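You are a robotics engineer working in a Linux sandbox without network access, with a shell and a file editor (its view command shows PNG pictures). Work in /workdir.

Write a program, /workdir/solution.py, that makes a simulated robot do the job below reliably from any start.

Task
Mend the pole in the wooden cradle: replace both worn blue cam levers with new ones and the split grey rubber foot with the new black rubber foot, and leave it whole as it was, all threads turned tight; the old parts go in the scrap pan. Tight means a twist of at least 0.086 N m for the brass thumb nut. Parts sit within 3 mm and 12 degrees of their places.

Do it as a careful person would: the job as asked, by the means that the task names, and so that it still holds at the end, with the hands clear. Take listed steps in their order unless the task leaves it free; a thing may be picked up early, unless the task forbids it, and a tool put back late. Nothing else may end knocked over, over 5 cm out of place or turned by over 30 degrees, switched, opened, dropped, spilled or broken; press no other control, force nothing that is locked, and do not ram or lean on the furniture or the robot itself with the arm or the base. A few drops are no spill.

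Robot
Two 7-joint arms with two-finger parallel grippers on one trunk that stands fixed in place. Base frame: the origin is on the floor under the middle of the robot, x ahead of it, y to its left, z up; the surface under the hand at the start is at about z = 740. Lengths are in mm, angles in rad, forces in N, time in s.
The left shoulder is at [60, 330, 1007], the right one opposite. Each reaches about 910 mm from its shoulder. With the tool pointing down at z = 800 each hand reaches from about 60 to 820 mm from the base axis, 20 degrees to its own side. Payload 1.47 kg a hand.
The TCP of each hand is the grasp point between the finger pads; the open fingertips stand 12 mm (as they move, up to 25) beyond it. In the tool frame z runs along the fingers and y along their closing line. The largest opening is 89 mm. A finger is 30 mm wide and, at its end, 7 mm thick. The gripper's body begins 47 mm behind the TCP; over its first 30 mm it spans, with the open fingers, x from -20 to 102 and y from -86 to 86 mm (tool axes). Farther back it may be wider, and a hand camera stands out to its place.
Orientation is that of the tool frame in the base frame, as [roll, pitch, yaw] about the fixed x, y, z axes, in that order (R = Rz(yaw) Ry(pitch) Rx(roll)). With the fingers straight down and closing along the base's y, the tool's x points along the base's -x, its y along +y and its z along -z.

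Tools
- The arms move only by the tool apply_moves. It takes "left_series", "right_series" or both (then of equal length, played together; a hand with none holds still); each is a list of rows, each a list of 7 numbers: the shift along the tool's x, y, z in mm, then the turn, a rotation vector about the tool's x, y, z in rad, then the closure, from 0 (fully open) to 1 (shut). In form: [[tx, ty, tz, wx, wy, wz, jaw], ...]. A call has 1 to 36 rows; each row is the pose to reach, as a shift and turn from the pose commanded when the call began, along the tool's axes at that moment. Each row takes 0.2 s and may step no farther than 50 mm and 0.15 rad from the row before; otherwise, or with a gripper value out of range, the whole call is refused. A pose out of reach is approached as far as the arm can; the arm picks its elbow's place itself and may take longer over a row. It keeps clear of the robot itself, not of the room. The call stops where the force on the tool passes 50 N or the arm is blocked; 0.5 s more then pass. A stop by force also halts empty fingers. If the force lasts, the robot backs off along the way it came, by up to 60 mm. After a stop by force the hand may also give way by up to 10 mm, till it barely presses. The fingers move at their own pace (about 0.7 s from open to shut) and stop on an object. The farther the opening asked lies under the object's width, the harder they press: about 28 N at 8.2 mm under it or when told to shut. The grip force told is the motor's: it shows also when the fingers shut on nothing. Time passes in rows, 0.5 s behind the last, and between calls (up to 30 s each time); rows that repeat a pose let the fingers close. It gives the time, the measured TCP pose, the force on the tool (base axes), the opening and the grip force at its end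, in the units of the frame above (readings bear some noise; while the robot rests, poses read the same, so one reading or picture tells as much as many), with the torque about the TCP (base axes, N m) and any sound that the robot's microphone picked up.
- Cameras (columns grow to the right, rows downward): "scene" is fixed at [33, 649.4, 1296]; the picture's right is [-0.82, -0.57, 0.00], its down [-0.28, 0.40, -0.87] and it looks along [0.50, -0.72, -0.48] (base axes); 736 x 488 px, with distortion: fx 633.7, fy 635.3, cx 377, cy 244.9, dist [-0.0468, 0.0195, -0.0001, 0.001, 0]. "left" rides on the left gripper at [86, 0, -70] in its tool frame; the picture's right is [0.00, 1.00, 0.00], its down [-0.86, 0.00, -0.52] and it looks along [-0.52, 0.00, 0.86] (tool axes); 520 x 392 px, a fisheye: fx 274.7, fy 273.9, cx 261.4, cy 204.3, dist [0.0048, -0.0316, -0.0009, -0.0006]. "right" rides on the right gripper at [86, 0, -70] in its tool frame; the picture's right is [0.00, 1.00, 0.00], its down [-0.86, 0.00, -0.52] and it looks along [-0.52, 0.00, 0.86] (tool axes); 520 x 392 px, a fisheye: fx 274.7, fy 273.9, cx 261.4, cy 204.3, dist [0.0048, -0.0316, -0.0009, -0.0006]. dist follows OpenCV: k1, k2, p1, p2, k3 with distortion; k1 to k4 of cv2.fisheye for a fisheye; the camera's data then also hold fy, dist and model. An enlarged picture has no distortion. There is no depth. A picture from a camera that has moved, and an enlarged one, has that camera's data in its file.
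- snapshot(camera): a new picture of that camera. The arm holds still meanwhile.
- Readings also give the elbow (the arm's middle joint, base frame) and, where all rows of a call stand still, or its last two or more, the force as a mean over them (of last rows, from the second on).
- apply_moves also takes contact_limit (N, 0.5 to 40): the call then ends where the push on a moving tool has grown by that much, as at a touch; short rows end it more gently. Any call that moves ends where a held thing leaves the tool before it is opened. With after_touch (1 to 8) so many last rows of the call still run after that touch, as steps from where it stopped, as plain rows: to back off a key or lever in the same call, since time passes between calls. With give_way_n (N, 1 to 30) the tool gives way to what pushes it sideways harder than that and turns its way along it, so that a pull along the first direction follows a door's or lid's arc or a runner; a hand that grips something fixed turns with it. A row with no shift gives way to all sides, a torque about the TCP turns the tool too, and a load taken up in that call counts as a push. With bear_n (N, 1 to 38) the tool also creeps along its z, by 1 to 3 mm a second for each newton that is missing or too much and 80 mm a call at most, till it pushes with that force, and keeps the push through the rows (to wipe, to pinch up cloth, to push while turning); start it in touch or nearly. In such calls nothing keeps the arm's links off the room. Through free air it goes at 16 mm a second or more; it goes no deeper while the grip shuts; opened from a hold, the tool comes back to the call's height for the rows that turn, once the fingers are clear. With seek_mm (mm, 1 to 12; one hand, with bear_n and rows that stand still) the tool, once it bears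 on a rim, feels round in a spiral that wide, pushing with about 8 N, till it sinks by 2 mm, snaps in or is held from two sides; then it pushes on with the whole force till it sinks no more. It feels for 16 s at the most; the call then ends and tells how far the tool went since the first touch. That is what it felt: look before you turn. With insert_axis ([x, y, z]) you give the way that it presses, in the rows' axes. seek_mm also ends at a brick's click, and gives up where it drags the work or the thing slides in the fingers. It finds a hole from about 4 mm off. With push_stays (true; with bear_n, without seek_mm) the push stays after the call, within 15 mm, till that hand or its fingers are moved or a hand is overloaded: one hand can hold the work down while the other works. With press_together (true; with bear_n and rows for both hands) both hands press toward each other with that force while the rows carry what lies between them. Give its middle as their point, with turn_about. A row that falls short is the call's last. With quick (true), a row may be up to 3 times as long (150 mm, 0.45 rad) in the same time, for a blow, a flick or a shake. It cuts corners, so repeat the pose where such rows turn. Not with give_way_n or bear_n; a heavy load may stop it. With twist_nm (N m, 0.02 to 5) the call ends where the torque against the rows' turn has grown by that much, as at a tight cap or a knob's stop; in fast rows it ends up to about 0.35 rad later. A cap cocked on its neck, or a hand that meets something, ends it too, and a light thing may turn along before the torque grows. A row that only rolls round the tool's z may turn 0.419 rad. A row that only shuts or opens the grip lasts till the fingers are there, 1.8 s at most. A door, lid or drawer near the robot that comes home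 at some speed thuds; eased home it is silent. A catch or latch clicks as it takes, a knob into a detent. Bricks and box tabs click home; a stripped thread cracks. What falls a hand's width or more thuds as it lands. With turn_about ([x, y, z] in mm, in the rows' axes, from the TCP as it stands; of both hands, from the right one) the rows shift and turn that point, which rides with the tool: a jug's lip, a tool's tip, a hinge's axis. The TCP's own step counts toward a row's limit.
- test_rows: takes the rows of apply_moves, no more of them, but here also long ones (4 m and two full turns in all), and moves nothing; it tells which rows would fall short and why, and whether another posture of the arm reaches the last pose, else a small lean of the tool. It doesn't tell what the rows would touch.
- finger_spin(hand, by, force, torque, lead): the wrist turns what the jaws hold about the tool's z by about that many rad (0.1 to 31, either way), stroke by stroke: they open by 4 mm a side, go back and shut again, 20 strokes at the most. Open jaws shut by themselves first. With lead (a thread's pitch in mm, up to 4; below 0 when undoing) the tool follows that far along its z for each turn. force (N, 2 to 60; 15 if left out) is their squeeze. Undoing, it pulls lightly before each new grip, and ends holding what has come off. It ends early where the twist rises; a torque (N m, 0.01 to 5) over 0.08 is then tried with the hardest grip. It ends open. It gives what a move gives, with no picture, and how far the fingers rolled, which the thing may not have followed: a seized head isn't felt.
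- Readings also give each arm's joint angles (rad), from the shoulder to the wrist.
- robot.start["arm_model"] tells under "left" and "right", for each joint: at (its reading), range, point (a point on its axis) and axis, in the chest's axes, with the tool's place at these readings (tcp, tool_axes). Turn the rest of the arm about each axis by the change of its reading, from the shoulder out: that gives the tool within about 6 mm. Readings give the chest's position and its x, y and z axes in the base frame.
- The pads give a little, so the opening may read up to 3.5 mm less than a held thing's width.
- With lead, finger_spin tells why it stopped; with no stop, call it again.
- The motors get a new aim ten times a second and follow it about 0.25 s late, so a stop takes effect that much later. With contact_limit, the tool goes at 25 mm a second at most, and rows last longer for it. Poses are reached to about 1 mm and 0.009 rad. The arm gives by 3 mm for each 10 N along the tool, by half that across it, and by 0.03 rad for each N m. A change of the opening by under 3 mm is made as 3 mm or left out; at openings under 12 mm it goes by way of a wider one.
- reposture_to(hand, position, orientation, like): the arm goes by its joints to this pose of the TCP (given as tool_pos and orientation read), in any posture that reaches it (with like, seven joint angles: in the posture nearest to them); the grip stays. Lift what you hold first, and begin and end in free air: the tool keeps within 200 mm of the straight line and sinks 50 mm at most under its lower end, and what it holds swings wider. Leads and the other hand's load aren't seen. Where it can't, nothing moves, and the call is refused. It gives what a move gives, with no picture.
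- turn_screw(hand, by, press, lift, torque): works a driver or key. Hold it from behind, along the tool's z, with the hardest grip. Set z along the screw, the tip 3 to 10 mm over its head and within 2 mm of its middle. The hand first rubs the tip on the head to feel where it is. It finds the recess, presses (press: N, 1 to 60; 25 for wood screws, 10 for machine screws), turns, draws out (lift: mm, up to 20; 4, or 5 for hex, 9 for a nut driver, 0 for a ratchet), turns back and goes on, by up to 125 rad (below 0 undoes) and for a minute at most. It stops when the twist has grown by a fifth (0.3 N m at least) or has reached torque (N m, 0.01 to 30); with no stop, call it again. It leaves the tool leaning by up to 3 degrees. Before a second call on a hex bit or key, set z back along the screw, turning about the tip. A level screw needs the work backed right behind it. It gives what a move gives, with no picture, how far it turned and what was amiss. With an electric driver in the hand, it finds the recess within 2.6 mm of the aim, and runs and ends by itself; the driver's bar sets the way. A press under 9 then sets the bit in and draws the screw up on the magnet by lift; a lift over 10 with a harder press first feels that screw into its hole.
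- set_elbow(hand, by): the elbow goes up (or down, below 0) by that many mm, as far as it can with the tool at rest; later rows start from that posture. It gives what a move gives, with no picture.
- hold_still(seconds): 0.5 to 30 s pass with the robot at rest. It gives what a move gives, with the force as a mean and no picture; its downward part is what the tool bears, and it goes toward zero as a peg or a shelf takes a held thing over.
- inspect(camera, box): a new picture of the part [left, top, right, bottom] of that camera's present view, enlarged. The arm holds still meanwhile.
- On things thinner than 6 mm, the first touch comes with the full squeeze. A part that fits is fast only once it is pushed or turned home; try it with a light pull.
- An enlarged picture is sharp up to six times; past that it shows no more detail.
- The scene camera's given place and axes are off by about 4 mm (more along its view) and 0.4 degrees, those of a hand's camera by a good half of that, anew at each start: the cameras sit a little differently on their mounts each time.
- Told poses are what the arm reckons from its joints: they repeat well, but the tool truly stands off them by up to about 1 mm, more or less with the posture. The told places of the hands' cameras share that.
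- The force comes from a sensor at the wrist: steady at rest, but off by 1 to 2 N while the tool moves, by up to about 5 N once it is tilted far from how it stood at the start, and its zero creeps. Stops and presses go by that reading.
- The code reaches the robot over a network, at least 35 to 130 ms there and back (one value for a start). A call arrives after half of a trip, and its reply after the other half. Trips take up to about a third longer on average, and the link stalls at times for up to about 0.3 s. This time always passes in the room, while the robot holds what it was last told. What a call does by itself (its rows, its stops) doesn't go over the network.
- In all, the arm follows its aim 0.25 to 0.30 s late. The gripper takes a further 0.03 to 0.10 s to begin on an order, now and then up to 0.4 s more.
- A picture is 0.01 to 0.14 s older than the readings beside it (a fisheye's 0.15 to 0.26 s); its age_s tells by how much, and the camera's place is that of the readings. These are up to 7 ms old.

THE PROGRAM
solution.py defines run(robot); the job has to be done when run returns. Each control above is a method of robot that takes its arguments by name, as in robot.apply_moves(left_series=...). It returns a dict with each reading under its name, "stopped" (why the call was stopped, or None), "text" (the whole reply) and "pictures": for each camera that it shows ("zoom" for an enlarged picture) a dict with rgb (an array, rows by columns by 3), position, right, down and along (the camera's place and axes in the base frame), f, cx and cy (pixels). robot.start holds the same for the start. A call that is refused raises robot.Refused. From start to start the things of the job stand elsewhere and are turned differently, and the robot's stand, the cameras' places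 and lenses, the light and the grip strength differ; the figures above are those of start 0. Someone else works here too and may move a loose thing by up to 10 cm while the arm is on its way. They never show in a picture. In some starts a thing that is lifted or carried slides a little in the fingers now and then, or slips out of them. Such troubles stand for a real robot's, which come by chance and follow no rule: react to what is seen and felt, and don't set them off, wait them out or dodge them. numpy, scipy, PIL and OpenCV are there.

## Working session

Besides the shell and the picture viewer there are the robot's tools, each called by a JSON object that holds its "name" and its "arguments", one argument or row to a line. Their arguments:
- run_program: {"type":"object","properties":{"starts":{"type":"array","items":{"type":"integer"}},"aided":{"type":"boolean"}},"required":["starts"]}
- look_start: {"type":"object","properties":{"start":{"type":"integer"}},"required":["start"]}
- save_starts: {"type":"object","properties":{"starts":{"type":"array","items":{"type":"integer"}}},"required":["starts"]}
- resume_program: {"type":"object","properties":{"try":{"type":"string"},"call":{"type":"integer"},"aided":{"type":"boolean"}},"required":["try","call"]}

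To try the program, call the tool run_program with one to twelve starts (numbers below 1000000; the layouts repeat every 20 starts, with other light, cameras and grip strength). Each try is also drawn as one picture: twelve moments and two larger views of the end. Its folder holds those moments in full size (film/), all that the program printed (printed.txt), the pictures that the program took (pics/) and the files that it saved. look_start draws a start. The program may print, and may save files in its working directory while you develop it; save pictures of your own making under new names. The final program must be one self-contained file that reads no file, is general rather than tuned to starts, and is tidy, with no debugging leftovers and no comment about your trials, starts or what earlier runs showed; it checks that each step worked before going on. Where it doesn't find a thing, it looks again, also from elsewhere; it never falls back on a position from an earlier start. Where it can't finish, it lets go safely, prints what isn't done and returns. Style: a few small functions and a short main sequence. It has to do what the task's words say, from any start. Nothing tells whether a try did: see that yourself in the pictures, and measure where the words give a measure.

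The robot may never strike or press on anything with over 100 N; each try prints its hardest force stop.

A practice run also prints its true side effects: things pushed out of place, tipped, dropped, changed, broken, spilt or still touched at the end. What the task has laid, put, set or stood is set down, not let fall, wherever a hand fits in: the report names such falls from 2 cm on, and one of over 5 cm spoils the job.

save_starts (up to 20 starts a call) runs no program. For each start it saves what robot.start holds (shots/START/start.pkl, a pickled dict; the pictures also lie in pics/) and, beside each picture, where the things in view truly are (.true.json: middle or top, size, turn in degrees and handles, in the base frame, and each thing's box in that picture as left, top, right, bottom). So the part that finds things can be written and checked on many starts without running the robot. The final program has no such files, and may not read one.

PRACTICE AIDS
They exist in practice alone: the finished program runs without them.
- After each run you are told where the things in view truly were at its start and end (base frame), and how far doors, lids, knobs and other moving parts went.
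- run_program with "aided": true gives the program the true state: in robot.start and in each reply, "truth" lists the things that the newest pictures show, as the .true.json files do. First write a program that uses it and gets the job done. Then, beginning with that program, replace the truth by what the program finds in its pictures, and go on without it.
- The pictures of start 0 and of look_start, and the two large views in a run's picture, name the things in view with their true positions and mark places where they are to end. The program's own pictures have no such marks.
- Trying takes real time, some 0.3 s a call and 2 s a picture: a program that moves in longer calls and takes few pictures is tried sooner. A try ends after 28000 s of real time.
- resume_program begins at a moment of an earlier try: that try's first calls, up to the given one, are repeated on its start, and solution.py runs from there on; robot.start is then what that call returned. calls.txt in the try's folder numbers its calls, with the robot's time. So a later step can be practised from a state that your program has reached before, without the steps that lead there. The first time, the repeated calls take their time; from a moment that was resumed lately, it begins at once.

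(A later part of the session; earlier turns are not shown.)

{"name": "run_program", "arguments": {
  "starts": [115,116,117,118,119,120,121,122,123,124]
}}

```text
start 115: the program ran to its end; ended at 1513 s after 874 calls; force stops 0; side effects: none; picture: runs/033_start115/film.png
truly, at the start (base frame, mm): white cam lever middle [460.0, 228.0, 770.0], turned -90.0 degrees; white cam lever middle [460.0, 128.0, 770.0], turned -90.0 degrees; brass thumb nut middle [536.0, 20.0, 805.0], turned -90.0 degrees; brass thumb nut middle [536.0, -55.0, 805.0], turned -90.0 degrees; black rubber foot middle [458.0, -90.0, 767.0], turned -90.0 degrees; worn blue cam lever middle [538.0, 38.0, 799.0], turned -90.0 degrees; worn blue cam lever middle [538.0, -37.0, 799.0], turned -90.0 degrees; split grey rubber foot middle [558.0, -184.0, 787.0], turned 180.0 degrees; scrap pan middle [444.0, -304.0, 773.0], turned -21.0 degrees; teal hire pole middle [550.0, 135.0, 793.0], turned -90.0 degrees; pole service board middle [508.0, 40.0, 769.0], turned -90.0 degrees; pole leaflet middle [777.0, 106.0, 873.0], turned -90.0 degrees
truly, at the end (base frame, mm): white cam lever middle [538.0, 40.0, 799.0], turned -92.0 degrees; white cam lever middle [539.0, -36.0, 799.0], turned -93.0 degrees; brass thumb nut middle [536.0, 22.0, 805.0], turned -53.0 degrees; brass thumb nut middle [536.0, -53.0, 805.0], turned -38.0 degrees; black rubber foot middle [558.0, -183.0, 787.0], turned -180.0 degrees; worn blue cam lever middle [430.0, -306.0, 768.0], turned 95.0 degrees; worn blue cam lever middle [415.0, -309.0, 768.0], turned 96.0 degrees; split grey rubber foot middle [469.0, -305.0, 769.0], turned 161.0 degrees; scrap pan middle [445.0, -307.0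, 773.0], turned -21.0 degrees; green hiking shorts middle [579.0, -642.0, 773.0], its own corners (two of the hem, then the upper outer ends) [[532.0, -632.0, 741.0], [537.0, -749.0, 741.0], [646.0, -764.0, 745.0], [672.0, -615.0, 743.0]], the middle of its top edge [601.0, -719.0, 741.0], 19% lying open; teal hire pole middle [550.0, 136.0, 793.0], turned -90.0 degrees

start 116: the program ran to its end; ended at 1486 s after 877 calls; force stops 0; side effects: none; picture: runs/033_start116/film.png
truly, at the start (base frame, mm): white cam lever middle [410.0, 228.0, 770.0], turned -90.0 degrees; white cam lever middle [410.0, 128.0, 770.0], turned -90.0 degrees; brass thumb nut middle [486.0, 20.0, 805.0], turned -90.0 degrees; brass thumb nut middle [486.0, -55.0, 805.0], turned -90.0 degrees; black rubber foot middle [408.0, -90.0, 767.0], turned -90.0 degrees; worn blue cam lever middle [488.0, 38.0, 799.0], turned -90.0 degrees; worn blue cam lever middle [488.0, -37.0, 799.0], turned -90.0 degrees; split grey rubber foot middle [508.0, -184.0, 787.0], turned 180.0 degrees; scrap pan middle [363.0, -379.0, 773.0], turned -56.0 degrees; teal hire pole middle [500.0, 135.0, 793.0], turned -90.0 degrees; pole service board middle [458.0, 40.0, 769.0], turned -90.0 degrees; pole leaflet middle [765.0, 88.0, 873.0], turned -106.0 degrees
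truly, at the end (base frame, mm): white cam lever middle [488.0, 38.0, 799.0], turned -92.0 degrees; white cam lever middle [489.0, -36.0, 799.0], turned -93.0 degrees; brass thumb nut middle [486.0, 21.0, 805.0], turned -48.0 degrees; brass thumb nut middle [486.0, -54.0, 805.0], turned -51.0 degrees; black rubber foot middle [508.0, -184.0, 787.0], turned -180.0 degrees; worn blue cam lever middle [353.0, -376.0, 768.0], turned 95.0 degrees; worn blue cam lever middle [339.0, -376.0, 768.0], turned 96.0 degrees; split grey rubber foot middle [389.0, -377.0, 769.0], turned 161.0 degrees; scrap pan middle [366.0, -378.0, 773.0], turned -56.0 degrees; green hiking shorts middle [529.0, -642.0, 773.0], its own corners (two of the hem, then the upper outer ends) [[482.0, -632.0, 741.0], [487.0, -749.0, 741.0], [596.0, -764.0, 745.0], [622.0, -615.0, 743.0]], the middle of its top edge [551.0, -719.0, 741.0], 19% lying open; teal hire pole middle [501.0, 135.0, 793.0], turned -90.0 degrees

start 117: the program ran to its end; ended at 1443 s after 872 calls; force stops 0; side effects: none; picture: runs/033_start117/film.png
truly, at the start (base frame, mm): white cam lever middle [460.0, 378.0, 770.0], turned -90.0 degrees; white cam lever middle [460.0, 278.0, 770.0], turned -90.0 degrees; brass thumb nut middle [536.0, 170.0, 805.0], turned -90.0 degrees; brass thumb nut middle [536.0, 95.0, 805.0], turned -90.0 degrees; black rubber foot middle [458.0, 60.0, 767.0], turned -90.0 degrees; worn blue cam lever middle [538.0, 188.0, 799.0], turned -90.0 degrees; worn blue cam lever middle [538.0, 113.0, 799.0], turned -90.0 degrees; split grey rubber foot middle [558.0, -34.0, 787.0], turned 180.0 degrees; scrap pan middle [459.0, -247.0, 773.0], turned -161.0 degrees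; teal hire pole middle [551.0, 285.0, 793.0], turned -90.0 degrees; pole service board middle [508.0, 190.0, 769.0], turned -90.0 degrees
truly, at the end (base frame, mm): white cam lever middle [538.0, 188.0, 799.0], turned -92.0 degrees; white cam lever middle [538.0, 113.0, 799.0], turned -93.0 degrees; brass thumb nut middle [536.0, 170.0, 805.0], turned -51.0 degrees; brass thumb nut middle [536.0, 95.0, 805.0], turned -42.0 degrees; black rubber foot middle [558.0, -34.0, 787.0], turned 0.0 degrees; worn blue cam lever middle [445.0, -253.0, 768.0], turned 110.0 degrees; worn blue cam lever middle [424.0, -254.0, 767.0], turned 94.0 degrees; split grey rubber foot middle [480.0, -253.0, 769.0], turned -147.0 degrees; scrap pan middle [457.0, -255.0, 772.0], turned -163.0 degrees; teal hire pole middle [550.0, 285.0, 793.0], turned -90.0 degrees; green hiking shorts middle [579.0, -493.0, 773.0], its own corners (two of the hem, then the upper outer ends) [[531.0, -483.0, 741.0], [537.0, -600.0, 741.0], [646.0, -614.0, 745.0], [672.0, -465.0, 743.0]], the middle of its top edge [600.0, -569.0, 741.0], 19% lying open; pole service board middle [508.0, 190.0, 769.0], turned -90.0 degrees

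start 118: the program ran to its end; ended at 1425 s after 876 calls; force stops 0; side effects: none; picture: runs/033_start118/film.png
truly, at the start (base frame, mm): white cam lever middle [410.0, 278.0, 770.0], turned -90.0 degrees; white cam lever middle [410.0, 178.0, 770.0], turned -90.0 degrees; brass thumb nut middle [486.0, 70.0, 805.0], turned -90.0 degrees; brass thumb nut middle [486.0, -5.0, 805.0], turned -90.0 degrees; black rubber foot middle [408.0, -40.0, 767.0], turned -90.0 degrees; worn blue cam lever middle [488.0, 88.0, 799.0], turned -90.0 degrees; worn blue cam lever middle [488.0, 13.0, 799.0], turned -90.0 degrees; split grey rubber foot middle [508.0, -134.0, 787.0], turned 180.0 degrees; scrap pan middle [453.0, -298.0, 773.0], turned 87.0 degrees; teal hire pole middle [500.0, 185.0, 793.0], turned -90.0 degrees; pole service board middle [458.0, 90.0, 769.0], turned -90.0 degrees; pole leaflet middle [793.0, 164.0, 873.0], turned -84.0 degrees
truly, at the end (base frame, mm): white cam lever middle [488.0, 88.0, 799.0], turned -92.0 degrees; white cam lever middle [489.0, 13.0, 799.0], turned -93.0 degrees; brass thumb nut middle [486.0, 70.0, 805.0], turned -51.0 degrees; brass thumb nut middle [486.0, -5.0, 805.0], turned -51.0 degrees; black rubber foot middle [508.0, -134.0, 787.0], turned 0.0 degrees; worn blue cam lever middle [436.0, -297.0, 768.0], turned 96.0 degrees; worn blue cam lever middle [416.0, -297.0, 768.0], turned 93.0 degrees; split grey rubber foot middle [472.0, -298.0, 769.0], turned 161.0 degrees; scrap pan middle [450.0, -300.0, 773.0], turned 85.0 degrees; green hiking shorts middle [529.0, -592.0, 773.0], its own corners (two of the hem, then the upper outer ends) [[482.0, -582.0, 741.0], [487.0,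 -699.0, 741.0], [596.0, -714.0, 745.0], [622.0, -565.0, 743.0]], the middle of its top edge [551.0, -669.0, 741.0], 19% lying open; teal hire pole middle [500.0, 185.0, 793.0], turned -90.0 degrees

start 119: the program ran to its end; ended at 1493 s after 878 calls; force stops 0; side effects: none; picture: runs/033_start119/film.png
truly, at the start (base frame, mm): white cam lever middle [410.0, 428.0, 770.0], turned -90.0 degrees; white cam lever middle [410.0, 328.0, 770.0], turned -90.0 degrees; brass thumb nut middle [486.0, 220.0, 805.0], turned -90.0 degrees; brass thumb nut middle [486.0, 145.0, 805.0], turned -90.0 degrees; black rubber foot middle [408.0, 110.0, 767.0], turned -90.0 degrees; worn blue cam lever middle [488.0, 238.0, 799.0], turned -90.0 degrees; worn blue cam lever middle [488.0, 163.0, 799.0], turned -90.0 degrees; split grey rubber foot middle [508.0, 16.0, 787.0], turned 180.0 degrees; scrap pan middle [395.0, -148.0, 773.0], turned 91.0 degrees; teal hire pole middle [500.0, 335.0, 793.0], turned -90.0 degrees; pole service board middle [458.0, 240.0, 769.0], turned -90.0 degrees; pole leaflet middle [792.0, 263.0, 873.0], turned -91.0 degrees
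truly, at the end (base frame, mm): white cam lever middle [488.0, 240.0, 799.0], turned -92.0 degrees; white cam lever middle [489.0, 164.0, 799.0], turned -93.0 degrees; brass thumb nut middle [486.0, 222.0, 805.0], turned -53.0 degrees; brass thumb nut middle [487.0, 147.0, 805.0], turned -42.0 degrees; black rubber foot middle [508.0, 18.0, 787.0], turned -180.0 degrees; worn blue cam lever middle [388.0, -146.0, 768.0], turned 99.0 degrees; worn blue cam lever middle [368.0, -148.0, 768.0], turned 97.0 degrees; split grey rubber foot middle [422.0, -150.0, 769.0], turned 161.0 degrees; scrap pan middle [398.0, -150.0, 773.0], turned 91.0 degrees; teal hire pole middle [501.0, 336.0, 793.0], turned -90.0 degrees; green hiking shorts middle [529.0, -442.0, 773.0], its own corners (two of the hem, then the upper outer ends) [[481.0, -432.0, 741.0], [487.0, -549.0, 741.0], [596.0, -564.0, 745.0], [622.0, -415.0, 743.0]], the middle of its top edge [551.0, -519.0, 741.0], 19% lying open; pole service board middle [459.0, 241.0, 769.0], turned -90.0 degrees

start 120: the program ran to its end; ended at 1456 s after 879 calls; force stops 0; side effects: none; picture: runs/033_start120/film.png
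truly, at the start (base frame, mm): white cam lever middle [410.0, 228.0, 770.0], turned -90.0 degrees; white cam lever middle [410.0, 128.0, 770.0], turned -90.0 degrees; brass thumb nut middle [486.0, 20.0, 805.0], turned -90.0 degrees; brass thumb nut middle [486.0, -55.0, 805.0], turned -90.0 degrees; black rubber foot middle [408.0, -90.0, 767.0], turned -90.0 degrees; worn blue cam lever middle [488.0, 38.0, 799.0], turned -90.0 degrees; worn blue cam lever middle [488.0, -37.0, 799.0], turned -90.0 degrees; split grey rubber foot middle [508.0, -184.0, 787.0], turned 180.0 degrees; scrap pan middle [507.0, -390.0, 773.0], turned 86.0 degrees; teal hire pole middle [501.0, 135.0, 793.0], turned -90.0 degrees; pole service board middle [458.0, 40.0, 769.0], turned -90.0 degrees
truly, at the end (base frame, mm): white cam lever middle [487.0, 39.0, 799.0], turned -92.0 degrees; white cam lever middle [488.0, -37.0, 799.0], turned -93.0 degrees; brass thumb nut middle [486.0, 21.0, 805.0], turned -56.0 degrees; brass thumb nut middle [486.0, -54.0, 805.0], turned -57.0 degrees; black rubber foot middle [507.0, -184.0, 787.0], turned -180.0 degrees; worn blue cam lever middle [492.0, -392.0, 768.0], turned 97.0 degrees; worn blue cam lever middle [474.0, -392.0, 768.0], turned 93.0 degrees; split grey rubber foot middle [529.0, -389.0, 769.0], turned 161.0 degrees; scrap pan middle [506.0, -393.0, 773.0], turned 86.0 degrees; green hiking shorts middle [529.0, -643.0, 773.0], its own corners (two of the hem, then the upper outer ends) [[481.0, -633.0, 741.0], [487.0, -750.0, 741.0], [596.0, -764.0, 745.0], [622.0, -615.0, 743.0]], the middle of its top edge [550.0, -719.0, 741.0], 19% lying open; teal hire pole middle [500.0, 135.0, 793.0], turned -90.0 degrees

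start 121: the program ran to its end; ended at 1426 s after 869 calls; force stops 0; side effects: none; picture: runs/033_start121/film.png
truly, at the start (base frame, mm): white cam lever middle [560.0, 428.0, 770.0], turned -90.0 degrees; white cam lever middle [560.0, 328.0, 770.0], turned -90.0 degrees; brass thumb nut middle [636.0, 220.0, 805.0], turned -90.0 degrees; brass thumb nut middle [636.0, 145.0, 805.0], turned -90.0 degrees; black rubber foot middle [558.0, 110.0, 767.0], turned -90.0 degrees; worn blue cam lever middle [638.0, 238.0, 799.0], turned -90.0 degrees; worn blue cam lever middle [638.0, 163.0, 799.0], turned -90.0 degrees; split grey rubber foot middle [658.0, 16.0, 787.0], turned 180.0 degrees; scrap pan middle [611.0, -141.0, 773.0], turned 7.0 degrees; teal hire pole middle [651.0, 335.0, 793.0], turned -90.0 degrees; pole service board middle [608.0, 240.0, 769.0], turned -90.0 degrees; pole leaflet middle [834.0, 326.0, 873.0], turned -88.0 degrees
truly, at the end (base frame, mm): white cam lever middle [639.0, 237.0, 799.0], turned -92.0 degrees; white cam lever middle [639.0, 161.0, 799.0], turned -93.0 degrees; brass thumb nut middle [637.0, 219.0, 805.0], turned -34.0 degrees; brass thumb nut middle [637.0, 144.0, 805.0], turned -39.0 degrees; black rubber foot middle [658.0, 15.0, 787.0], turned -180.0 degrees; worn blue cam lever middle [593.0, -138.0, 768.0], turned 94.0 degrees; worn blue cam lever middle [574.0, -138.0, 768.0], turned 94.0 degrees; split grey rubber foot middle [623.0, -139.0, 769.0], turned 172.0 degrees; scrap pan middle [608.0, -143.0, 773.0], turned 6.0 degrees; teal hire pole middle [651.0, 334.0, 793.0], turned -90.0 degrees; green hiking shorts middle [679.0, -443.0, 773.0], its own corners (two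 of the hem, then the upper outer ends) [[631.0, -433.0, 741.0], [637.0, -550.0, 741.0], [746.0, -564.0, 745.0], [772.0, -415.0, 743.0]], the middle of its top edge [700.0, -519.0, 741.0], 19% lying open

start 122: the program ran to its end; ended at 1489 s after 901 calls; force stops 0; side effects: none; picture: runs/033_start122/film.png
truly, at the start (base frame, mm): white cam lever middle [510.0, 328.0, 770.0], turned -90.0 degrees; white cam lever middle [510.0, 228.0, 770.0], turned -90.0 degrees; brass thumb nut middle [586.0, 120.0, 805.0], turned -90.0 degrees; brass thumb nut middle [586.0, 45.0, 805.0], turned -90.0 degrees; black rubber foot middle [508.0, 10.0, 767.0], turned -90.0 degrees; worn blue cam lever middle [588.0, 138.0, 799.0], turned -90.0 degrees; worn blue cam lever middle [588.0, 63.0, 799.0], turned -90.0 degrees; split grey rubber foot middle [608.0, -84.0, 787.0], turned 180.0 degrees; scrap pan middle [557.0, -313.0, 771.0], turned -25.0 degrees; pole service board middle [558.0, 140.0, 769.0], turned -90.0 degrees; teal hire pole middle [600.0, 235.0, 793.0], turned -90.0 degrees
truly, at the end (base frame, mm): white cam lever middle [588.0, 138.0, 799.0], turned -92.0 degrees; white cam lever middle [588.0, 62.0, 799.0], turned -93.0 degrees; brass thumb nut middle [586.0, 119.0, 805.0], turned 97.0 degrees; brass thumb nut middle [586.0, 44.0, 805.0], turned -57.0 degrees; black rubber foot middle [607.0, -85.0, 787.0], turned -180.0 degrees; worn blue cam lever middle [544.0, -320.0, 764.0], turned 109.0 degrees; worn blue cam lever middle [529.0, -341.0, 760.0], turned 115.0 degrees; split grey rubber foot middle [575.0, -310.0, 767.0], turned -178.0 degrees; scrap pan middle [558.0, -317.0, 770.0], turned -27.0 degrees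; teal hire pole middle [600.0, 234.0, 793.0], turned -90.0 degrees; green hiking shorts middle [629.0, -542.0, 773.0], its own corners (two of the hem, then the upper outer ends) [[581.0, -532.0, 741.0], [587.0, -649.0, 741.0], [696.0, -664.0, 745.0], [722.0, -515.0, 743.0]], the middle of its top edge [651.0, -619.0, 741.0], 19% lying open

start 123: the program ran to its end; ended at 1539 s after 952 calls; force stops 0; side effects: none; picture: runs/033_start123/film.png
truly, at the start (base frame, mm): white cam lever middle [460.0, 228.0, 770.0], turned -90.0 degrees; white cam lever middle [460.0, 128.0, 770.0], turned -90.0 degrees; brass thumb nut middle [536.0, 20.0, 805.0], turned -90.0 degrees; brass thumb nut middle [536.0, -55.0, 805.0], turned -90.0 degrees; black rubber foot middle [458.0, -90.0, 767.0], turned -90.0 degrees; worn blue cam lever middle [538.0, 38.0, 799.0], turned -90.0 degrees; worn blue cam lever middle [538.0, -37.0, 799.0], turned -90.0 degrees; split grey rubber foot middle [558.0, -184.0, 787.0], turned 180.0 degrees; scrap pan middle [469.0, -354.0, 773.0], turned 8.0 degrees; teal hire pole middle [550.0, 135.0, 793.0], turned -90.0 degrees; pole service board middle [508.0, 40.0, 769.0], turned -90.0 degrees
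truly, at the end (base frame, mm): white cam lever middle [538.0, 37.0, 799.0], turned -92.0 degrees; white cam lever middle [539.0, -38.0, 799.0], turned -93.0 degrees; brass thumb nut middle [536.0, -56.0, 805.0], turned -55.0 degrees; brass thumb nut middle [536.0, 19.0, 805.0], turned -66.0 degrees; black rubber foot middle [558.0, -185.0, 787.0], turned 0.0 degrees; worn blue cam lever middle [458.0, -356.0, 768.0], turned 96.0 degrees; worn blue cam lever middle [440.0, -353.0, 768.0], turned 97.0 degrees; split grey rubber foot middle [499.0, -355.0, 769.0], turned 162.0 degrees; scrap pan middle [472.0, -357.0, 773.0], turned 8.0 degrees; green hiking shorts middle [579.0, -642.0, 773.0], its own corners (two of the hem, then the upper outer ends) [[532.0, -632.0, 741.0], [537.0, -749.0, 741.0], [646.0, -764.0, 745.0], [672.0, -615.0, 743.0]], the middle of its top edge [601.0, -719.0, 741.0], 19% lying open; teal hire pole middle [550.0, 134.0, 793.0], turned -90.0 degrees

start 124: the program ran to its end; ended at 1446 s after 874 calls; force stops 0; side effects: none; picture: runs/033_start124/film.png
truly, at the start (base frame, mm): white cam lever middle [460.0, 328.0, 770.0], turned -90.0 degrees; white cam lever middle [460.0, 228.0, 770.0], turned -90.0 degrees; brass thumb nut middle [536.0, 120.0, 805.0], turned -90.0 degrees; brass thumb nut middle [536.0, 45.0, 805.0], turned -90.0 degrees; black rubber foot middle [458.0, 10.0, 767.0], turned -90.0 degrees; worn blue cam lever middle [538.0, 138.0, 799.0], turned -90.0 degrees; worn blue cam lever middle [538.0, 63.0, 799.0], turned -90.0 degrees; split grey rubber foot middle [558.0, -84.0, 787.0], turned 180.0 degrees; scrap pan middle [415.0, -254.0, 773.0], turned -4.0 degrees; teal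 hire pole middle [551.0, 235.0, 793.0], turned -90.0 degrees; pole service board middle [508.0, 140.0, 769.0], turned -90.0 degrees
truly, at the end (base frame, mm): white cam lever middle [538.0, 139.0, 799.0], turned -92.0 degrees; white cam lever middle [538.0, 64.0, 799.0], turned -93.0 degrees; brass thumb nut middle [536.0, 121.0, 805.0], turned -44.0 degrees; brass thumb nut middle [536.0, 46.0, 805.0], turned -57.0 degrees; black rubber foot middle [557.0, -83.0, 787.0], turned -180.0 degrees; worn blue cam lever middle [401.0, -260.0, 768.0], turned 106.0 degrees; worn blue cam lever middle [385.0, -259.0, 768.0], turned 101.0 degrees; split grey rubber foot middle [438.0, -255.0, 769.0], turned 162.0 degrees; scrap pan middle [414.0, -257.0, 773.0], turned -4.0 degrees; teal hire pole middle [550.0, 236.0, 793.0], turned -90.0 degrees; green hiking shorts middle [579.0, -543.0, 773.0], its own corners (two of the hem, then the upper outer ends) [[531.0, -533.0, 741.0], [537.0, -650.0, 741.0], [646.0, -664.0, 745.0], [672.0, -515.0, 743.0]], the middle of its top edge [600.0, -619.0, 741.0], 19% lying open
```

```bash
cd /workdir && cmp solution.py tmp/solution_033.py && echo same && wc -l solution.py && python3 -m py_compile solution.py && echo compiles && grep -nE "open\(|pickle|truth|np\.load|imwrite|imread" solution.py; ls; ls -d */ | head; ls tries 2>/dev/null | tail -15
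```

```text
same
1157 solution.py
compiles
__pycache__
dev.py
ld.py
lib0.py
mk.sh
mkfinal.sh
mont.py
pics
runs
shots
solution.py
src
start0
tmp
vt.py
__pycache__/
pics/
runs/
shots/
src/
start0/
tmp/
```

```bash
cd /workdir && ls runs | tail -14; d=$(ls -d runs/*033* | head -20); echo "$d"; for x in $d; do ls $x | head -20; break; done
```

```text
031_start107
032_start101
032_start103
032_start107
033_start115
033_start116
033_start117
033_start118
033_start119
033_start120
033_start121
033_start122
033_start123
033_start124
runs/033_start115
runs/033_start116
runs/033_start117
runs/033_start118
runs/033_start119
runs/033_start120
runs/033_start121
runs/033_start122
runs/033_start123
runs/033_start124
calls.txt
film
film.png
pics
printed.txt
solution.py
```

```bash
cd /workdir && for x in runs/033_*; do echo "== $x $(wc -l < $x/calls.txt) calls; $(tail -1 $x/calls.txt | cut -c1-100)"; cat $x/printed.txt; cmp $x/solution.py solution.py; grep -ciE "thud|left the tool|slip" $x/calls.txt; done; head -20 runs/033_start122/calls.txt
```

```text
== runs/033_start115 874 calls; 874 1512.5 s reposture_to
0
== runs/033_start116 877 calls; 877 1486.3 s reposture_to
0
== runs/033_start117 872 calls; 872 1443.5 s reposture_to
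0
== runs/033_start118 876 calls; 876 1425.1 s reposture_to
0
== runs/033_start119 878 calls; 878 1493.3 s reposture_to
0
== runs/033_start120 879 calls; 879 1456.3 s reposture_to
0
== runs/033_start121 869 calls; 869 1426.0 s reposture_to
0
== runs/033_start122 901 calls; 901 1488.8 s reposture_to
0
== runs/033_start123 952 calls; 952 1538.7 s reposture_to
0
== runs/033_start124 874 calls; 874 1445.5 s reposture_to
0
1 2.1 s reposture_to
2 4.0 s reposture_to
3 7.9 s apply_moves
4 8.0 s inspect
5 9.6 s apply_moves
6 9.7 s inspect
7 12.5 s apply_moves
8 12.6 s inspect
9 15.5 s apply_moves
10 15.5 s inspect
11 18.4 s apply_moves
12 18.4 s inspect
13 23.1 s apply_moves
14 25.5 s apply_moves
15 25.6 s snapshot
16 28.6 s apply_moves
17 32.6 s apply_moves
18 35.2 s apply_moves
19 36.8 s apply_moves
20 40.4 s apply_moves
```

View /workdir/runs/033_start122/film.png

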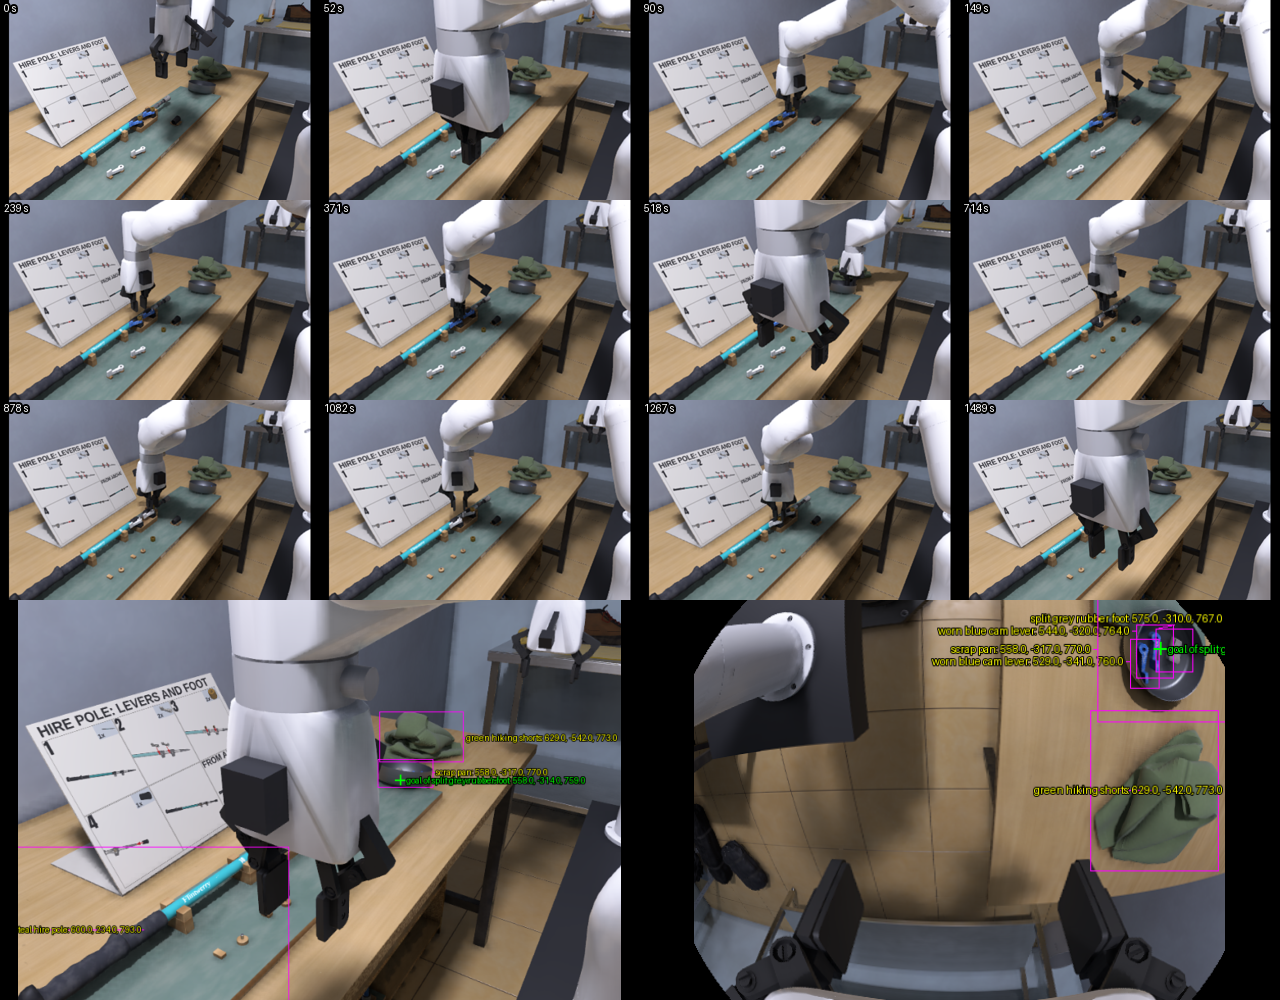

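View /workdir/runs/033_start123/film.png

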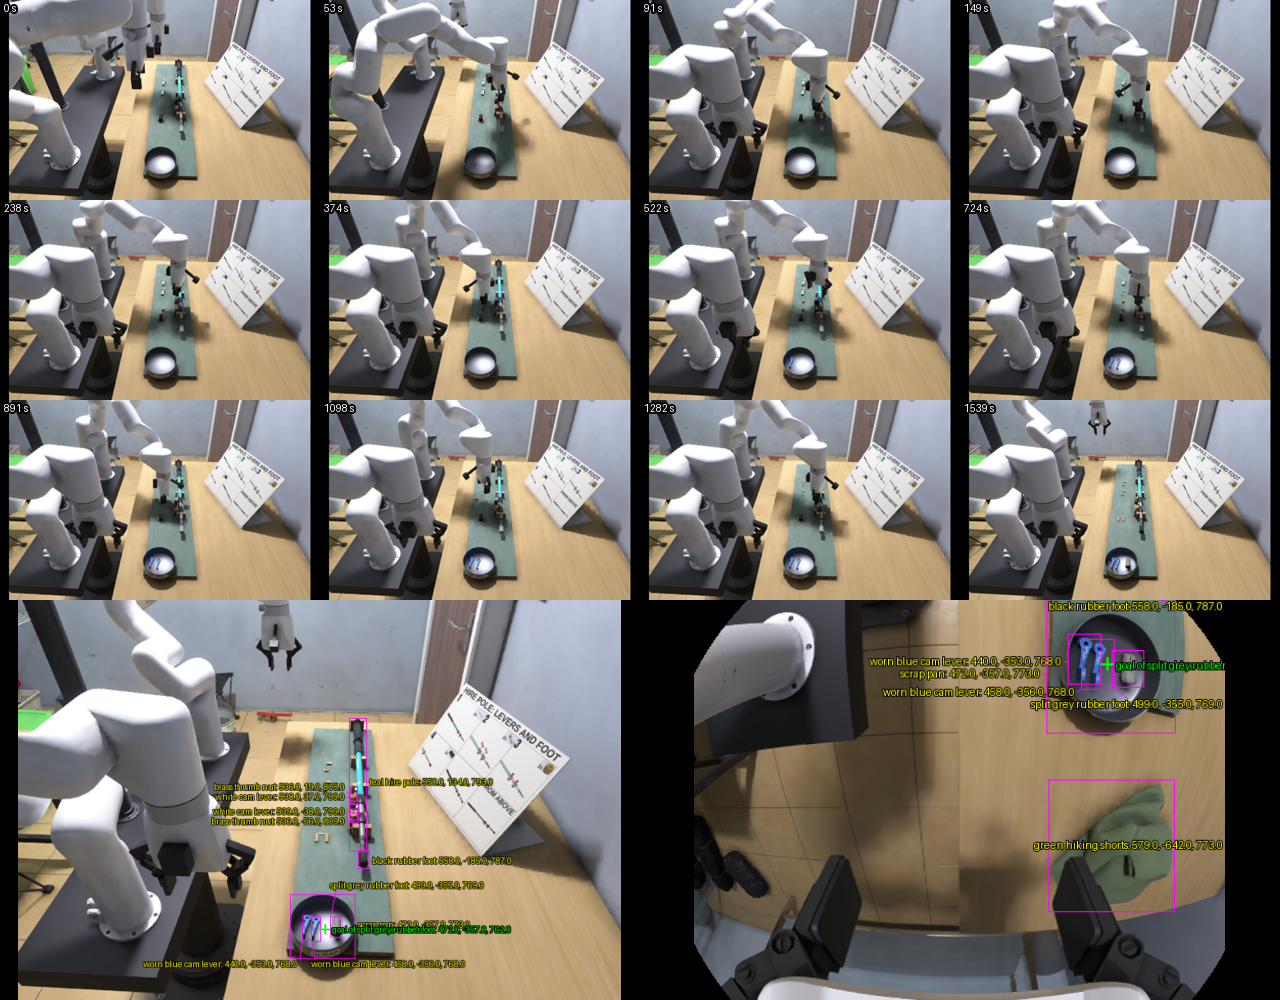

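```bash
cd /workdir && python3 - <<'E'
import difflib
def L(n): 
    r=[l.split() for l in open(f'runs/033_start{n}/calls.txt')]
    return [x[3] for x in r],[x[1] for x in r]
a,ta=L(124)
for n in (122,123):
    b,tb=L(n)
    print(n)
    for op,i1,i2,j1,j2 in difflib.SequenceMatcher(None,a,b,autojunk=False).get_opcodes():
        if op!='equal' and abs((j2-j1)-(i2-i1))>=3:
            print(' ',op,i1,i2,j1,j2,tb[j1],[x[:4] for x in b[j1:j2]][:70])
E
ls runs/033_start123/pics | grep -v json | tr '\n' ' ' | cut -c1-3000
```

```text
122
  delete 509 512 513 513 891.0 []
  replace 548 549 547 564 964.7 ['appl', 'appl', 'appl', 'appl', 'appl', 'appl', 'appl', 'appl', 'appl', 'appl', 'appl', 'appl', 'appl', 'appl', 'appl', 'appl', 'appl']
  insert 814 814 830 833 1372.1 ['appl', 'appl', 'appl']
  insert 864 864 883 891 1463.0 ['appl', 'appl', 'appl', 'appl', 'appl', 'appl', 'appl', 'appl']
123
  insert 492 492 495 518 857.7 ['insp', 'appl', 'repo', 'appl', 'snap', 'appl', 'repo', 'appl', 'appl', 'insp', 'appl', 'insp', 'appl', 'insp', 'appl', 'appl', 'appl', 'appl', 'appl', 'appl', 'appl', 'appl', 'insp']
  insert 635 635 661 708 1101.4 ['snap', 'appl', 'appl', 'insp', 'appl', 'insp', 'appl', 'insp', 'appl', 'appl', 'insp', 'appl', 'insp', 'appl', 'insp', 'appl', 'appl', 'insp', 'appl', 'insp', 'appl', 'insp', 'appl', 'appl', 'appl', 'appl', 'appl', 'appl', 'appl', 'appl', 'appl', 'appl', 'insp', 'appl', 'insp', 'appl', 'insp', 'appl', 'snap', 'appl', 'appl', 'insp', 'appl', 'insp', 'appl', 'insp', 'appl']
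  delete 762 771 838 838 1358.4 []
  insert 791 791 857 860 1390.6 ['appl', 'appl', 'appl']
  insert 864 864 933 942 1512.0 ['appl', 'appl', 'appl', 'appl', 'appl', 'appl', 'appl', 'appl', 'appl']
000_left.png 000_right.png 000_scene.png 005_zoom.png 007_zoom.png 009_zoom.png 012_zoom.png 014_zoom.png 018_left.png 030_zoom.png 032_zoom.png 035_zoom.png 037_zoom.png 043_left.png 046_zoom.png 049_zoom.png 051_zoom.png 1010_zoom.png 1012_zoom.png 1014_zoom.png 101_zoom.png 103_zoom.png 105_zoom.png 112_zoom.png 114_zoom.png 117_zoom.png 139_zoom.png 141_zoom.png 143_zoom.png 147_left.png 150_zoom.png 152_zoom.png 154_zoom.png 197_zoom.png 199_zoom.png 202_zoom.png 208_zoom.png 210_zoom.png 212_zoom.png 234_zoom.png 236_zoom.png 238_zoom.png 241_zoom.png 243_zoom.png 245_zoom.png 247_left.png 276_zoom.png 278_zoom.png 280_zoom.png 284_right.png 288_zoom.png 290_zoom.png 292_zoom.png 307_right.png 312_zoom.png 314_zoom.png 317_zoom.png 320_left.png 349_zoom.png 351_zoom.png 353_zoom.png 357_right.png 360_zoom.png 362_zoom.png 364_zoom.png 379_right.png 385_zoom.png 387_zoom.png 389_zoom.png 392_zoom.png 394_zoom.png 396_zoom.png 406_zoom.png 447_zoom.png 449_zoom.png 451_zoom.png 454_zoom.png 456_zoom.png 458_zoom.png 461_zoom.png 463_zoom.png 465_zoom.png 475_zoom.png 517_zoom.png 519_zoom.png 521_zoom.png 524_zoom.png 526_zoom.png 528_zoom.png 531_zoom.png 533_zoom.png 535_zoom.png 545_zoom.png 547_zoom.png 549_zoom.png 553_right.png 558_zoom.png 560_zoom.png 562_zoom.png 572_zoom.png 593_zoom.png 595_zoom.png 597_zoom.png 627_zoom.png 629_zoom.png 631_zoom.png 698_zoom.png 700_zoom.png 702_zoom.png 706_zoom.png 708_zoom.png 710_zoom.png 713_zoom.png 715_zoom.png 718_zoom.png 720_left.png 723_zoom.png 725_zoom.png 727_zoom.png 730_zoom.png 732_zoom.png 734_zoom.png 737_zoom.png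 739_zoom.png 741_zoom.png 752_zoom.png 754_zoom.png 756_zoom.png 758_left.png 761_zoom.png 764_zoom.png 766_zoom.png 775_zoom.png 796_zoom.png 798_zoom.png 800_zoom.png 829_zoom.png 831_zoom.png 833_zoom.png 901_zoom.png 903_zoom.png 905_zoom.png 910_right.png 913_zoom.png 915_zoom.png 917_zoom.png 955_right.png 958_zoom.png 960_zoom.png 962_zoom.png 
```

```bash
cd /workdir && python3 - <<'E'
from PIL import Image, ImageDraw
import glob,os
names=['545_zoom','549_zoom','553_right','558_zoom','562_zoom','572_zoom','593_zoom','698_zoom','702_zoom','706_zoom','713_zoom','718_zoom','720_left','723_zoom','730_zoom','737_zoom','752_zoom','758_left','761_zoom','775_zoom']
W,H=320,250
M=Image.new('RGB',(W*5,H*4))
for i,n in enumerate(names):
    im=Image.open(f'runs/033_start123/pics/{n}.png').convert('RGB'); im.thumbnail((W,H))
    ImageDraw.Draw(im).text((4,4),n,fill=(255,255,0))
    M.paste(im,((i%5)*W,(i//5)*H))
M.save('tmp/m123_extra.png')
E
```

```text
(no output)
```

View /workdir/tmp/m123_extra.png

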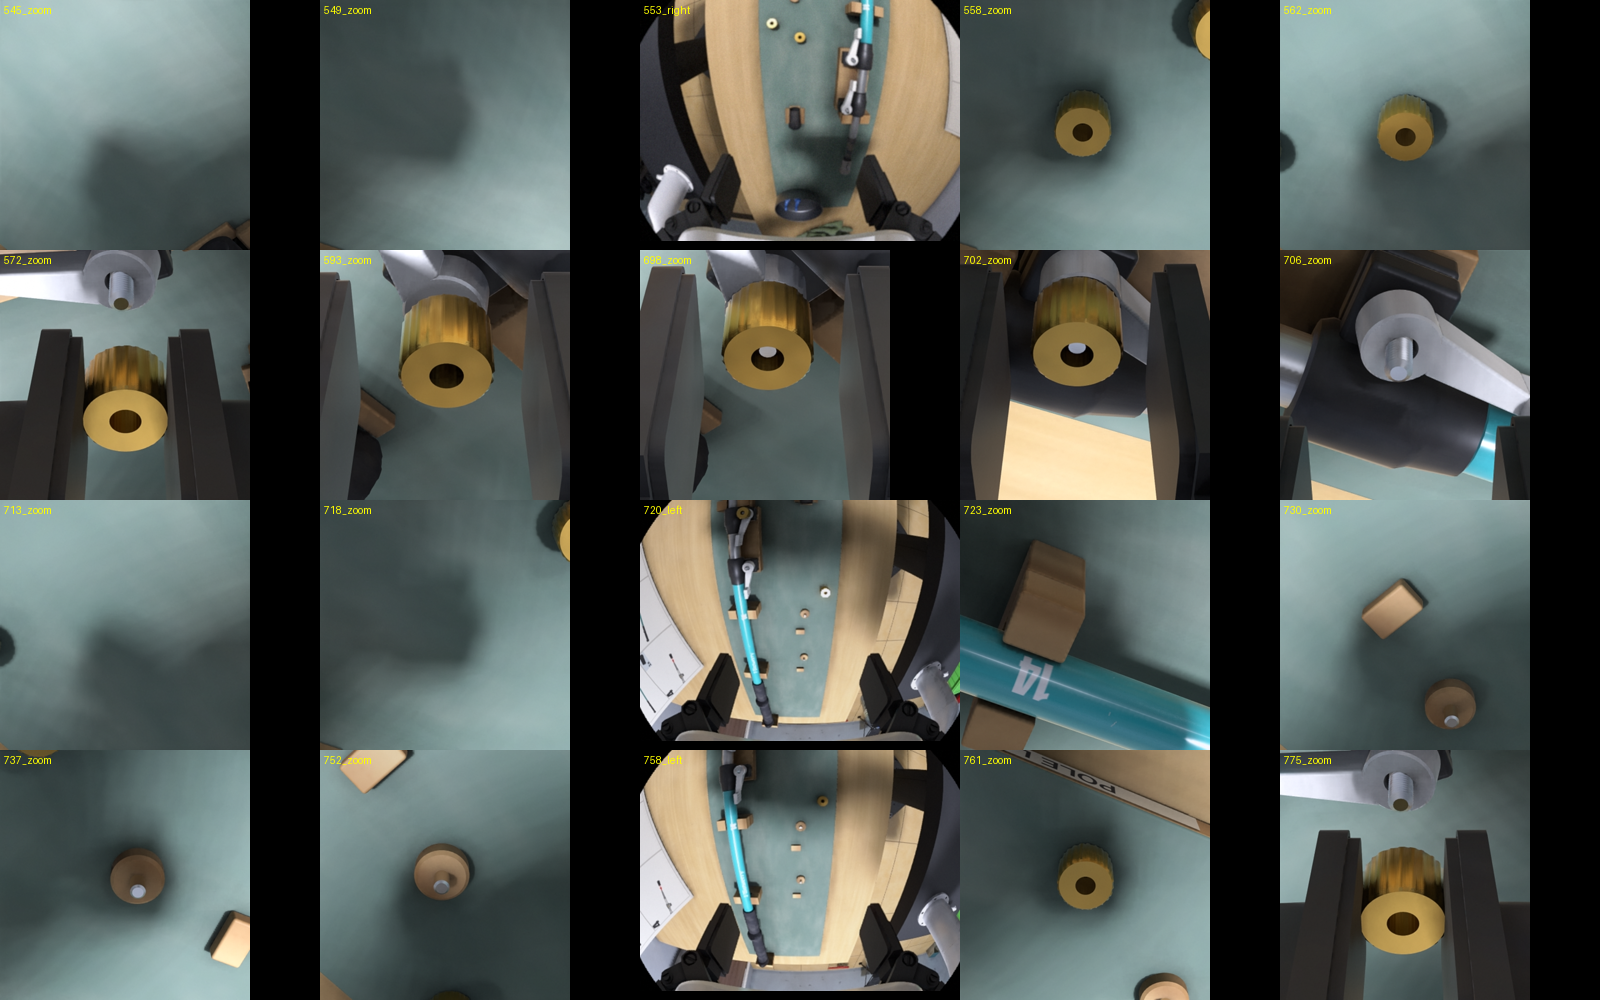

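```bash
cd /workdir && sed -n 660,712p runs/033_start123/calls.txt; grep -n "^def \|^class \|    def " solution.py
```

```text
660 1098.4 s inspect
661 1101.3 s apply_moves
662 1101.4 s snapshot
663 1103.6 s apply_moves
664 1105.2 s apply_moves
665 1105.2 s inspect
666 1107.2 s apply_moves
667 1107.3 s inspect
668 1109.3 s apply_moves
669 1109.3 s inspect
670 1111.6 s apply_moves
671 1112.7 s apply_moves
672 1112.8 s inspect
673 1114.8 s apply_moves
674 1114.8 s inspect
675 1116.8 s apply_moves
676 1116.9 s inspect
677 1119.0 s apply_moves
678 1120.2 s apply_moves
679 1120.2 s inspect
680 1122.2 s apply_moves
681 1122.5 s inspect
682 1124.5 s apply_moves
683 1124.5 s inspect
684 1127.5 s apply_moves
685 1131.4 s apply_moves
686 1133.9 s apply_moves
687 1135.1 s apply_moves
688 1136.4 s apply_moves
689 1137.2 s apply_moves
690 1138.4 s apply_moves
691 1139.9 s apply_moves
692 1141.5 s apply_moves
693 1142.9 s apply_moves
694 1142.9 s inspect
695 1144.9 s apply_moves
696 1145.0 s inspect
697 1147.0 s apply_moves
698 1147.0 s inspect
699 1150.5 s apply_moves
700 1150.6 s snapshot
701 1152.8 s apply_moves
702 1154.3 s apply_moves
703 1154.4 s inspect
704 1156.4 s apply_moves
705 1156.4 s inspect
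706 1158.4 s apply_moves
707 1158.5 s inspect
708 1161.5 s apply_moves
709 1165.5 s apply_moves
710 1167.7 s apply_moves
711 1168.9 s apply_moves
712 1171.5 s apply_moves
41:class Trouble(Exception):
45:class Lost(Trouble):
49:class Slipped(Trouble):
53:def tries(complaint, count=6):
61:def turn(axis, angle):
65:def tool_axes(yaw, lean=0.0):
70:def wrap(angle):
74:def bearing(direction):
78:def at_height(point, z):
82:def apart(a, b):
87:class Pole:
90:    def __init__(self, nuts):
94:    def at(self, across, along, up):
97:    def local(self, points):
100:    def stud(self, index, up=0.0):
104:class View:
107:    def __init__(self, picture, tool, mount):
113:    def pixels(self, points):
123:    def sample(self, points):
130:    def slide(self, points, z):
135:def crossing(sightings):
144:def slopes(image):
150:def sweep(image, kernel):
154:class Plan:
157:    def __init__(self, view, middle, half, grain):
167:    def blue(self):
171:    def edge_scores(self, normals):
176:    def ring_scores(self, radii):
182:    def peaks(self, scores, count=1, spacing=1.0):
192:def fit_circle(view, middle, radius):
211:def find_ring(view, guess, radii, within):
219:def locate_ring(views, guess, radii, within=10):
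221:    def miss(group):
234:def is_countersunk(views, middle):
240:def prism(corners, low, high):
244:def lathe(*sections):
254:class Rest(NamedTuple):
262:class Hole(NamedTuple):
267:class Grip(NamedTuple):
273:class Fit(NamedTuple):
279:    def at(self, point):
282:    def proper_grip(self):
285:    def makeshift_grips(self, kind):
295:class Kind:
298:    def __init__(self, name, pieces, rests, tint, hole=None):
302:    def silhouette(self, view, origin, axes, grain):
312:    def fits(self, view, guess, lies, within, grain, count=1):
324:    def locate(self, views, guess, rest, within):
366:def retraction(opening):
371:class Arm:
374:    def __init__(self, robot, side):
385:    def read(self, name):
389:    def pos(self):
393:    def axes(self):
397:    def force(self):
400:    def aim_from_readings(self):
406:    def wrist_yaw(self, yaw):
410:    def turns_to(self, yaw):
413:    def reaches(self, points, margin=0.0):
416:    def within_reach(self, point):
420:    def follow(self, poses, **limits):
438:    def move(self, pos=None, yaw=None, lean=None, opening=None, step=35.0, twist=0.14, rest=0, **limits):
449:    def trim(self):
451:        def far_off():
461:    def rise(self):
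467:    def travel(self, point, yaw=None, opening=None):
482:    def reposture(self, point, yaw):
488:    def park(self):
493:    def lower(self, z, near=12.0, force=3.0):
501:    def nudge(self, direction, step):
507:    def creep(self, direction, way, force):
513:    def twist(self, step):
518:    def grip(self):
523:    def carry(self, part, origin):
527:    def release(self):
531:    def face(self, point, yaw, above=0.0, opening=None):
537:    def snapshot(self):
540:    def close_up(self, point, half):
551:    def look_round(self, point, half):
562:def wide_views(left, right):
571:def pair_of_nuts(view, middle):
586:def find_nuts(left, right):
602:def solve_mount(sightings, nuts, height_known):
604:    def tops(x):
607:    def misses(x):
617:def calibrate(arm, nuts, height_known):
634:def free_spot(arm, along, room, shared=False):
652:def survey(left, right):
670:class Part:
673:    def __init__(self, kind, place):
677:def examine(arm, kind, guess, rests, within=20):
694:def on_pole(arm, fit):
698:def is_loose(arm, kind, fit):
705:def likely_places(arm, part):
722:def find(arm, part, pan=None):
724:    def scrapped(point):
737:def pick(arm, part, fit, grip=None):
751:def lift(arm, way):
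760:def hindrance(pole, grip, misses):
768:def set_down(arm, point, yaw, lean=0.0, doubt=10):
782:def spot_for(arm, kind, near, shared=False):
786:def put_aside(arm):
790:def take(arm, part, pan=None):
814:def find_pan(arm):
826:def scrap(arm, part, pan, aside):
846:def measure(arm, guess, radii):
852:def seek_ring(arm, guess, radii):
861:def nut_on_stud(arm, index):
869:def put_over_stud(arm, tip, yaw, sink):
894:def straddle_nut(arm, top):
902:def spin_nut(arm, top, rise):
915:def tighten(arm, top):
931:def take_off_nut(arm, nut, index):
946:def lift_nut(arm, nut, top, spot):
962:def screw_on(arm, nut, index):
983:def grip_pole(arm, point, yaw):
992:def holding(arm, place):
1003:def lever_on_stud(arm, kind, index):
1009:def take_off_lever(left, right, lever, index):
1025:def fit_lever(left, right, lever, index):
1041:def strain(right, left, direction, way):
1059:def foot_on_tip(arm, kind):
1068:def pull_off_foot(left, right, foot):
1083:def push_on_foot(left, right, seat):
1100:def change_foot(left, right):
1118:def change_levers(left, right):
1135:def withdraw(arm):
1146:def run(robot):
```

```bash
cd /workdir && ls src; cat mkfinal.sh; cat mk.sh
```

```text
a_core.py
b_vision.py
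c_arm.py
d_job.py
t_back.py
t_collect.py
t_drop.py
t_foot.py
t_mouth.py
t_peek.py
t_rec.py
t_twist.py
t_undo.py
z_debug.py
cd /workdir/src && cat a_core.py b_vision.py c_arm.py d_job.py | grep -vE '^\s*log(_move|_image|_failure)?\(' > ../solution.py && python3 -c "import ast;ast.parse(open('../solution.py').read())"
cd /workdir/src && cat a_core.py b_vision.py c_arm.py d_job.py z_debug.py $1 > ../solution.py && python3 -c "import ast;ast.parse(open('../solution.py').read())"
```

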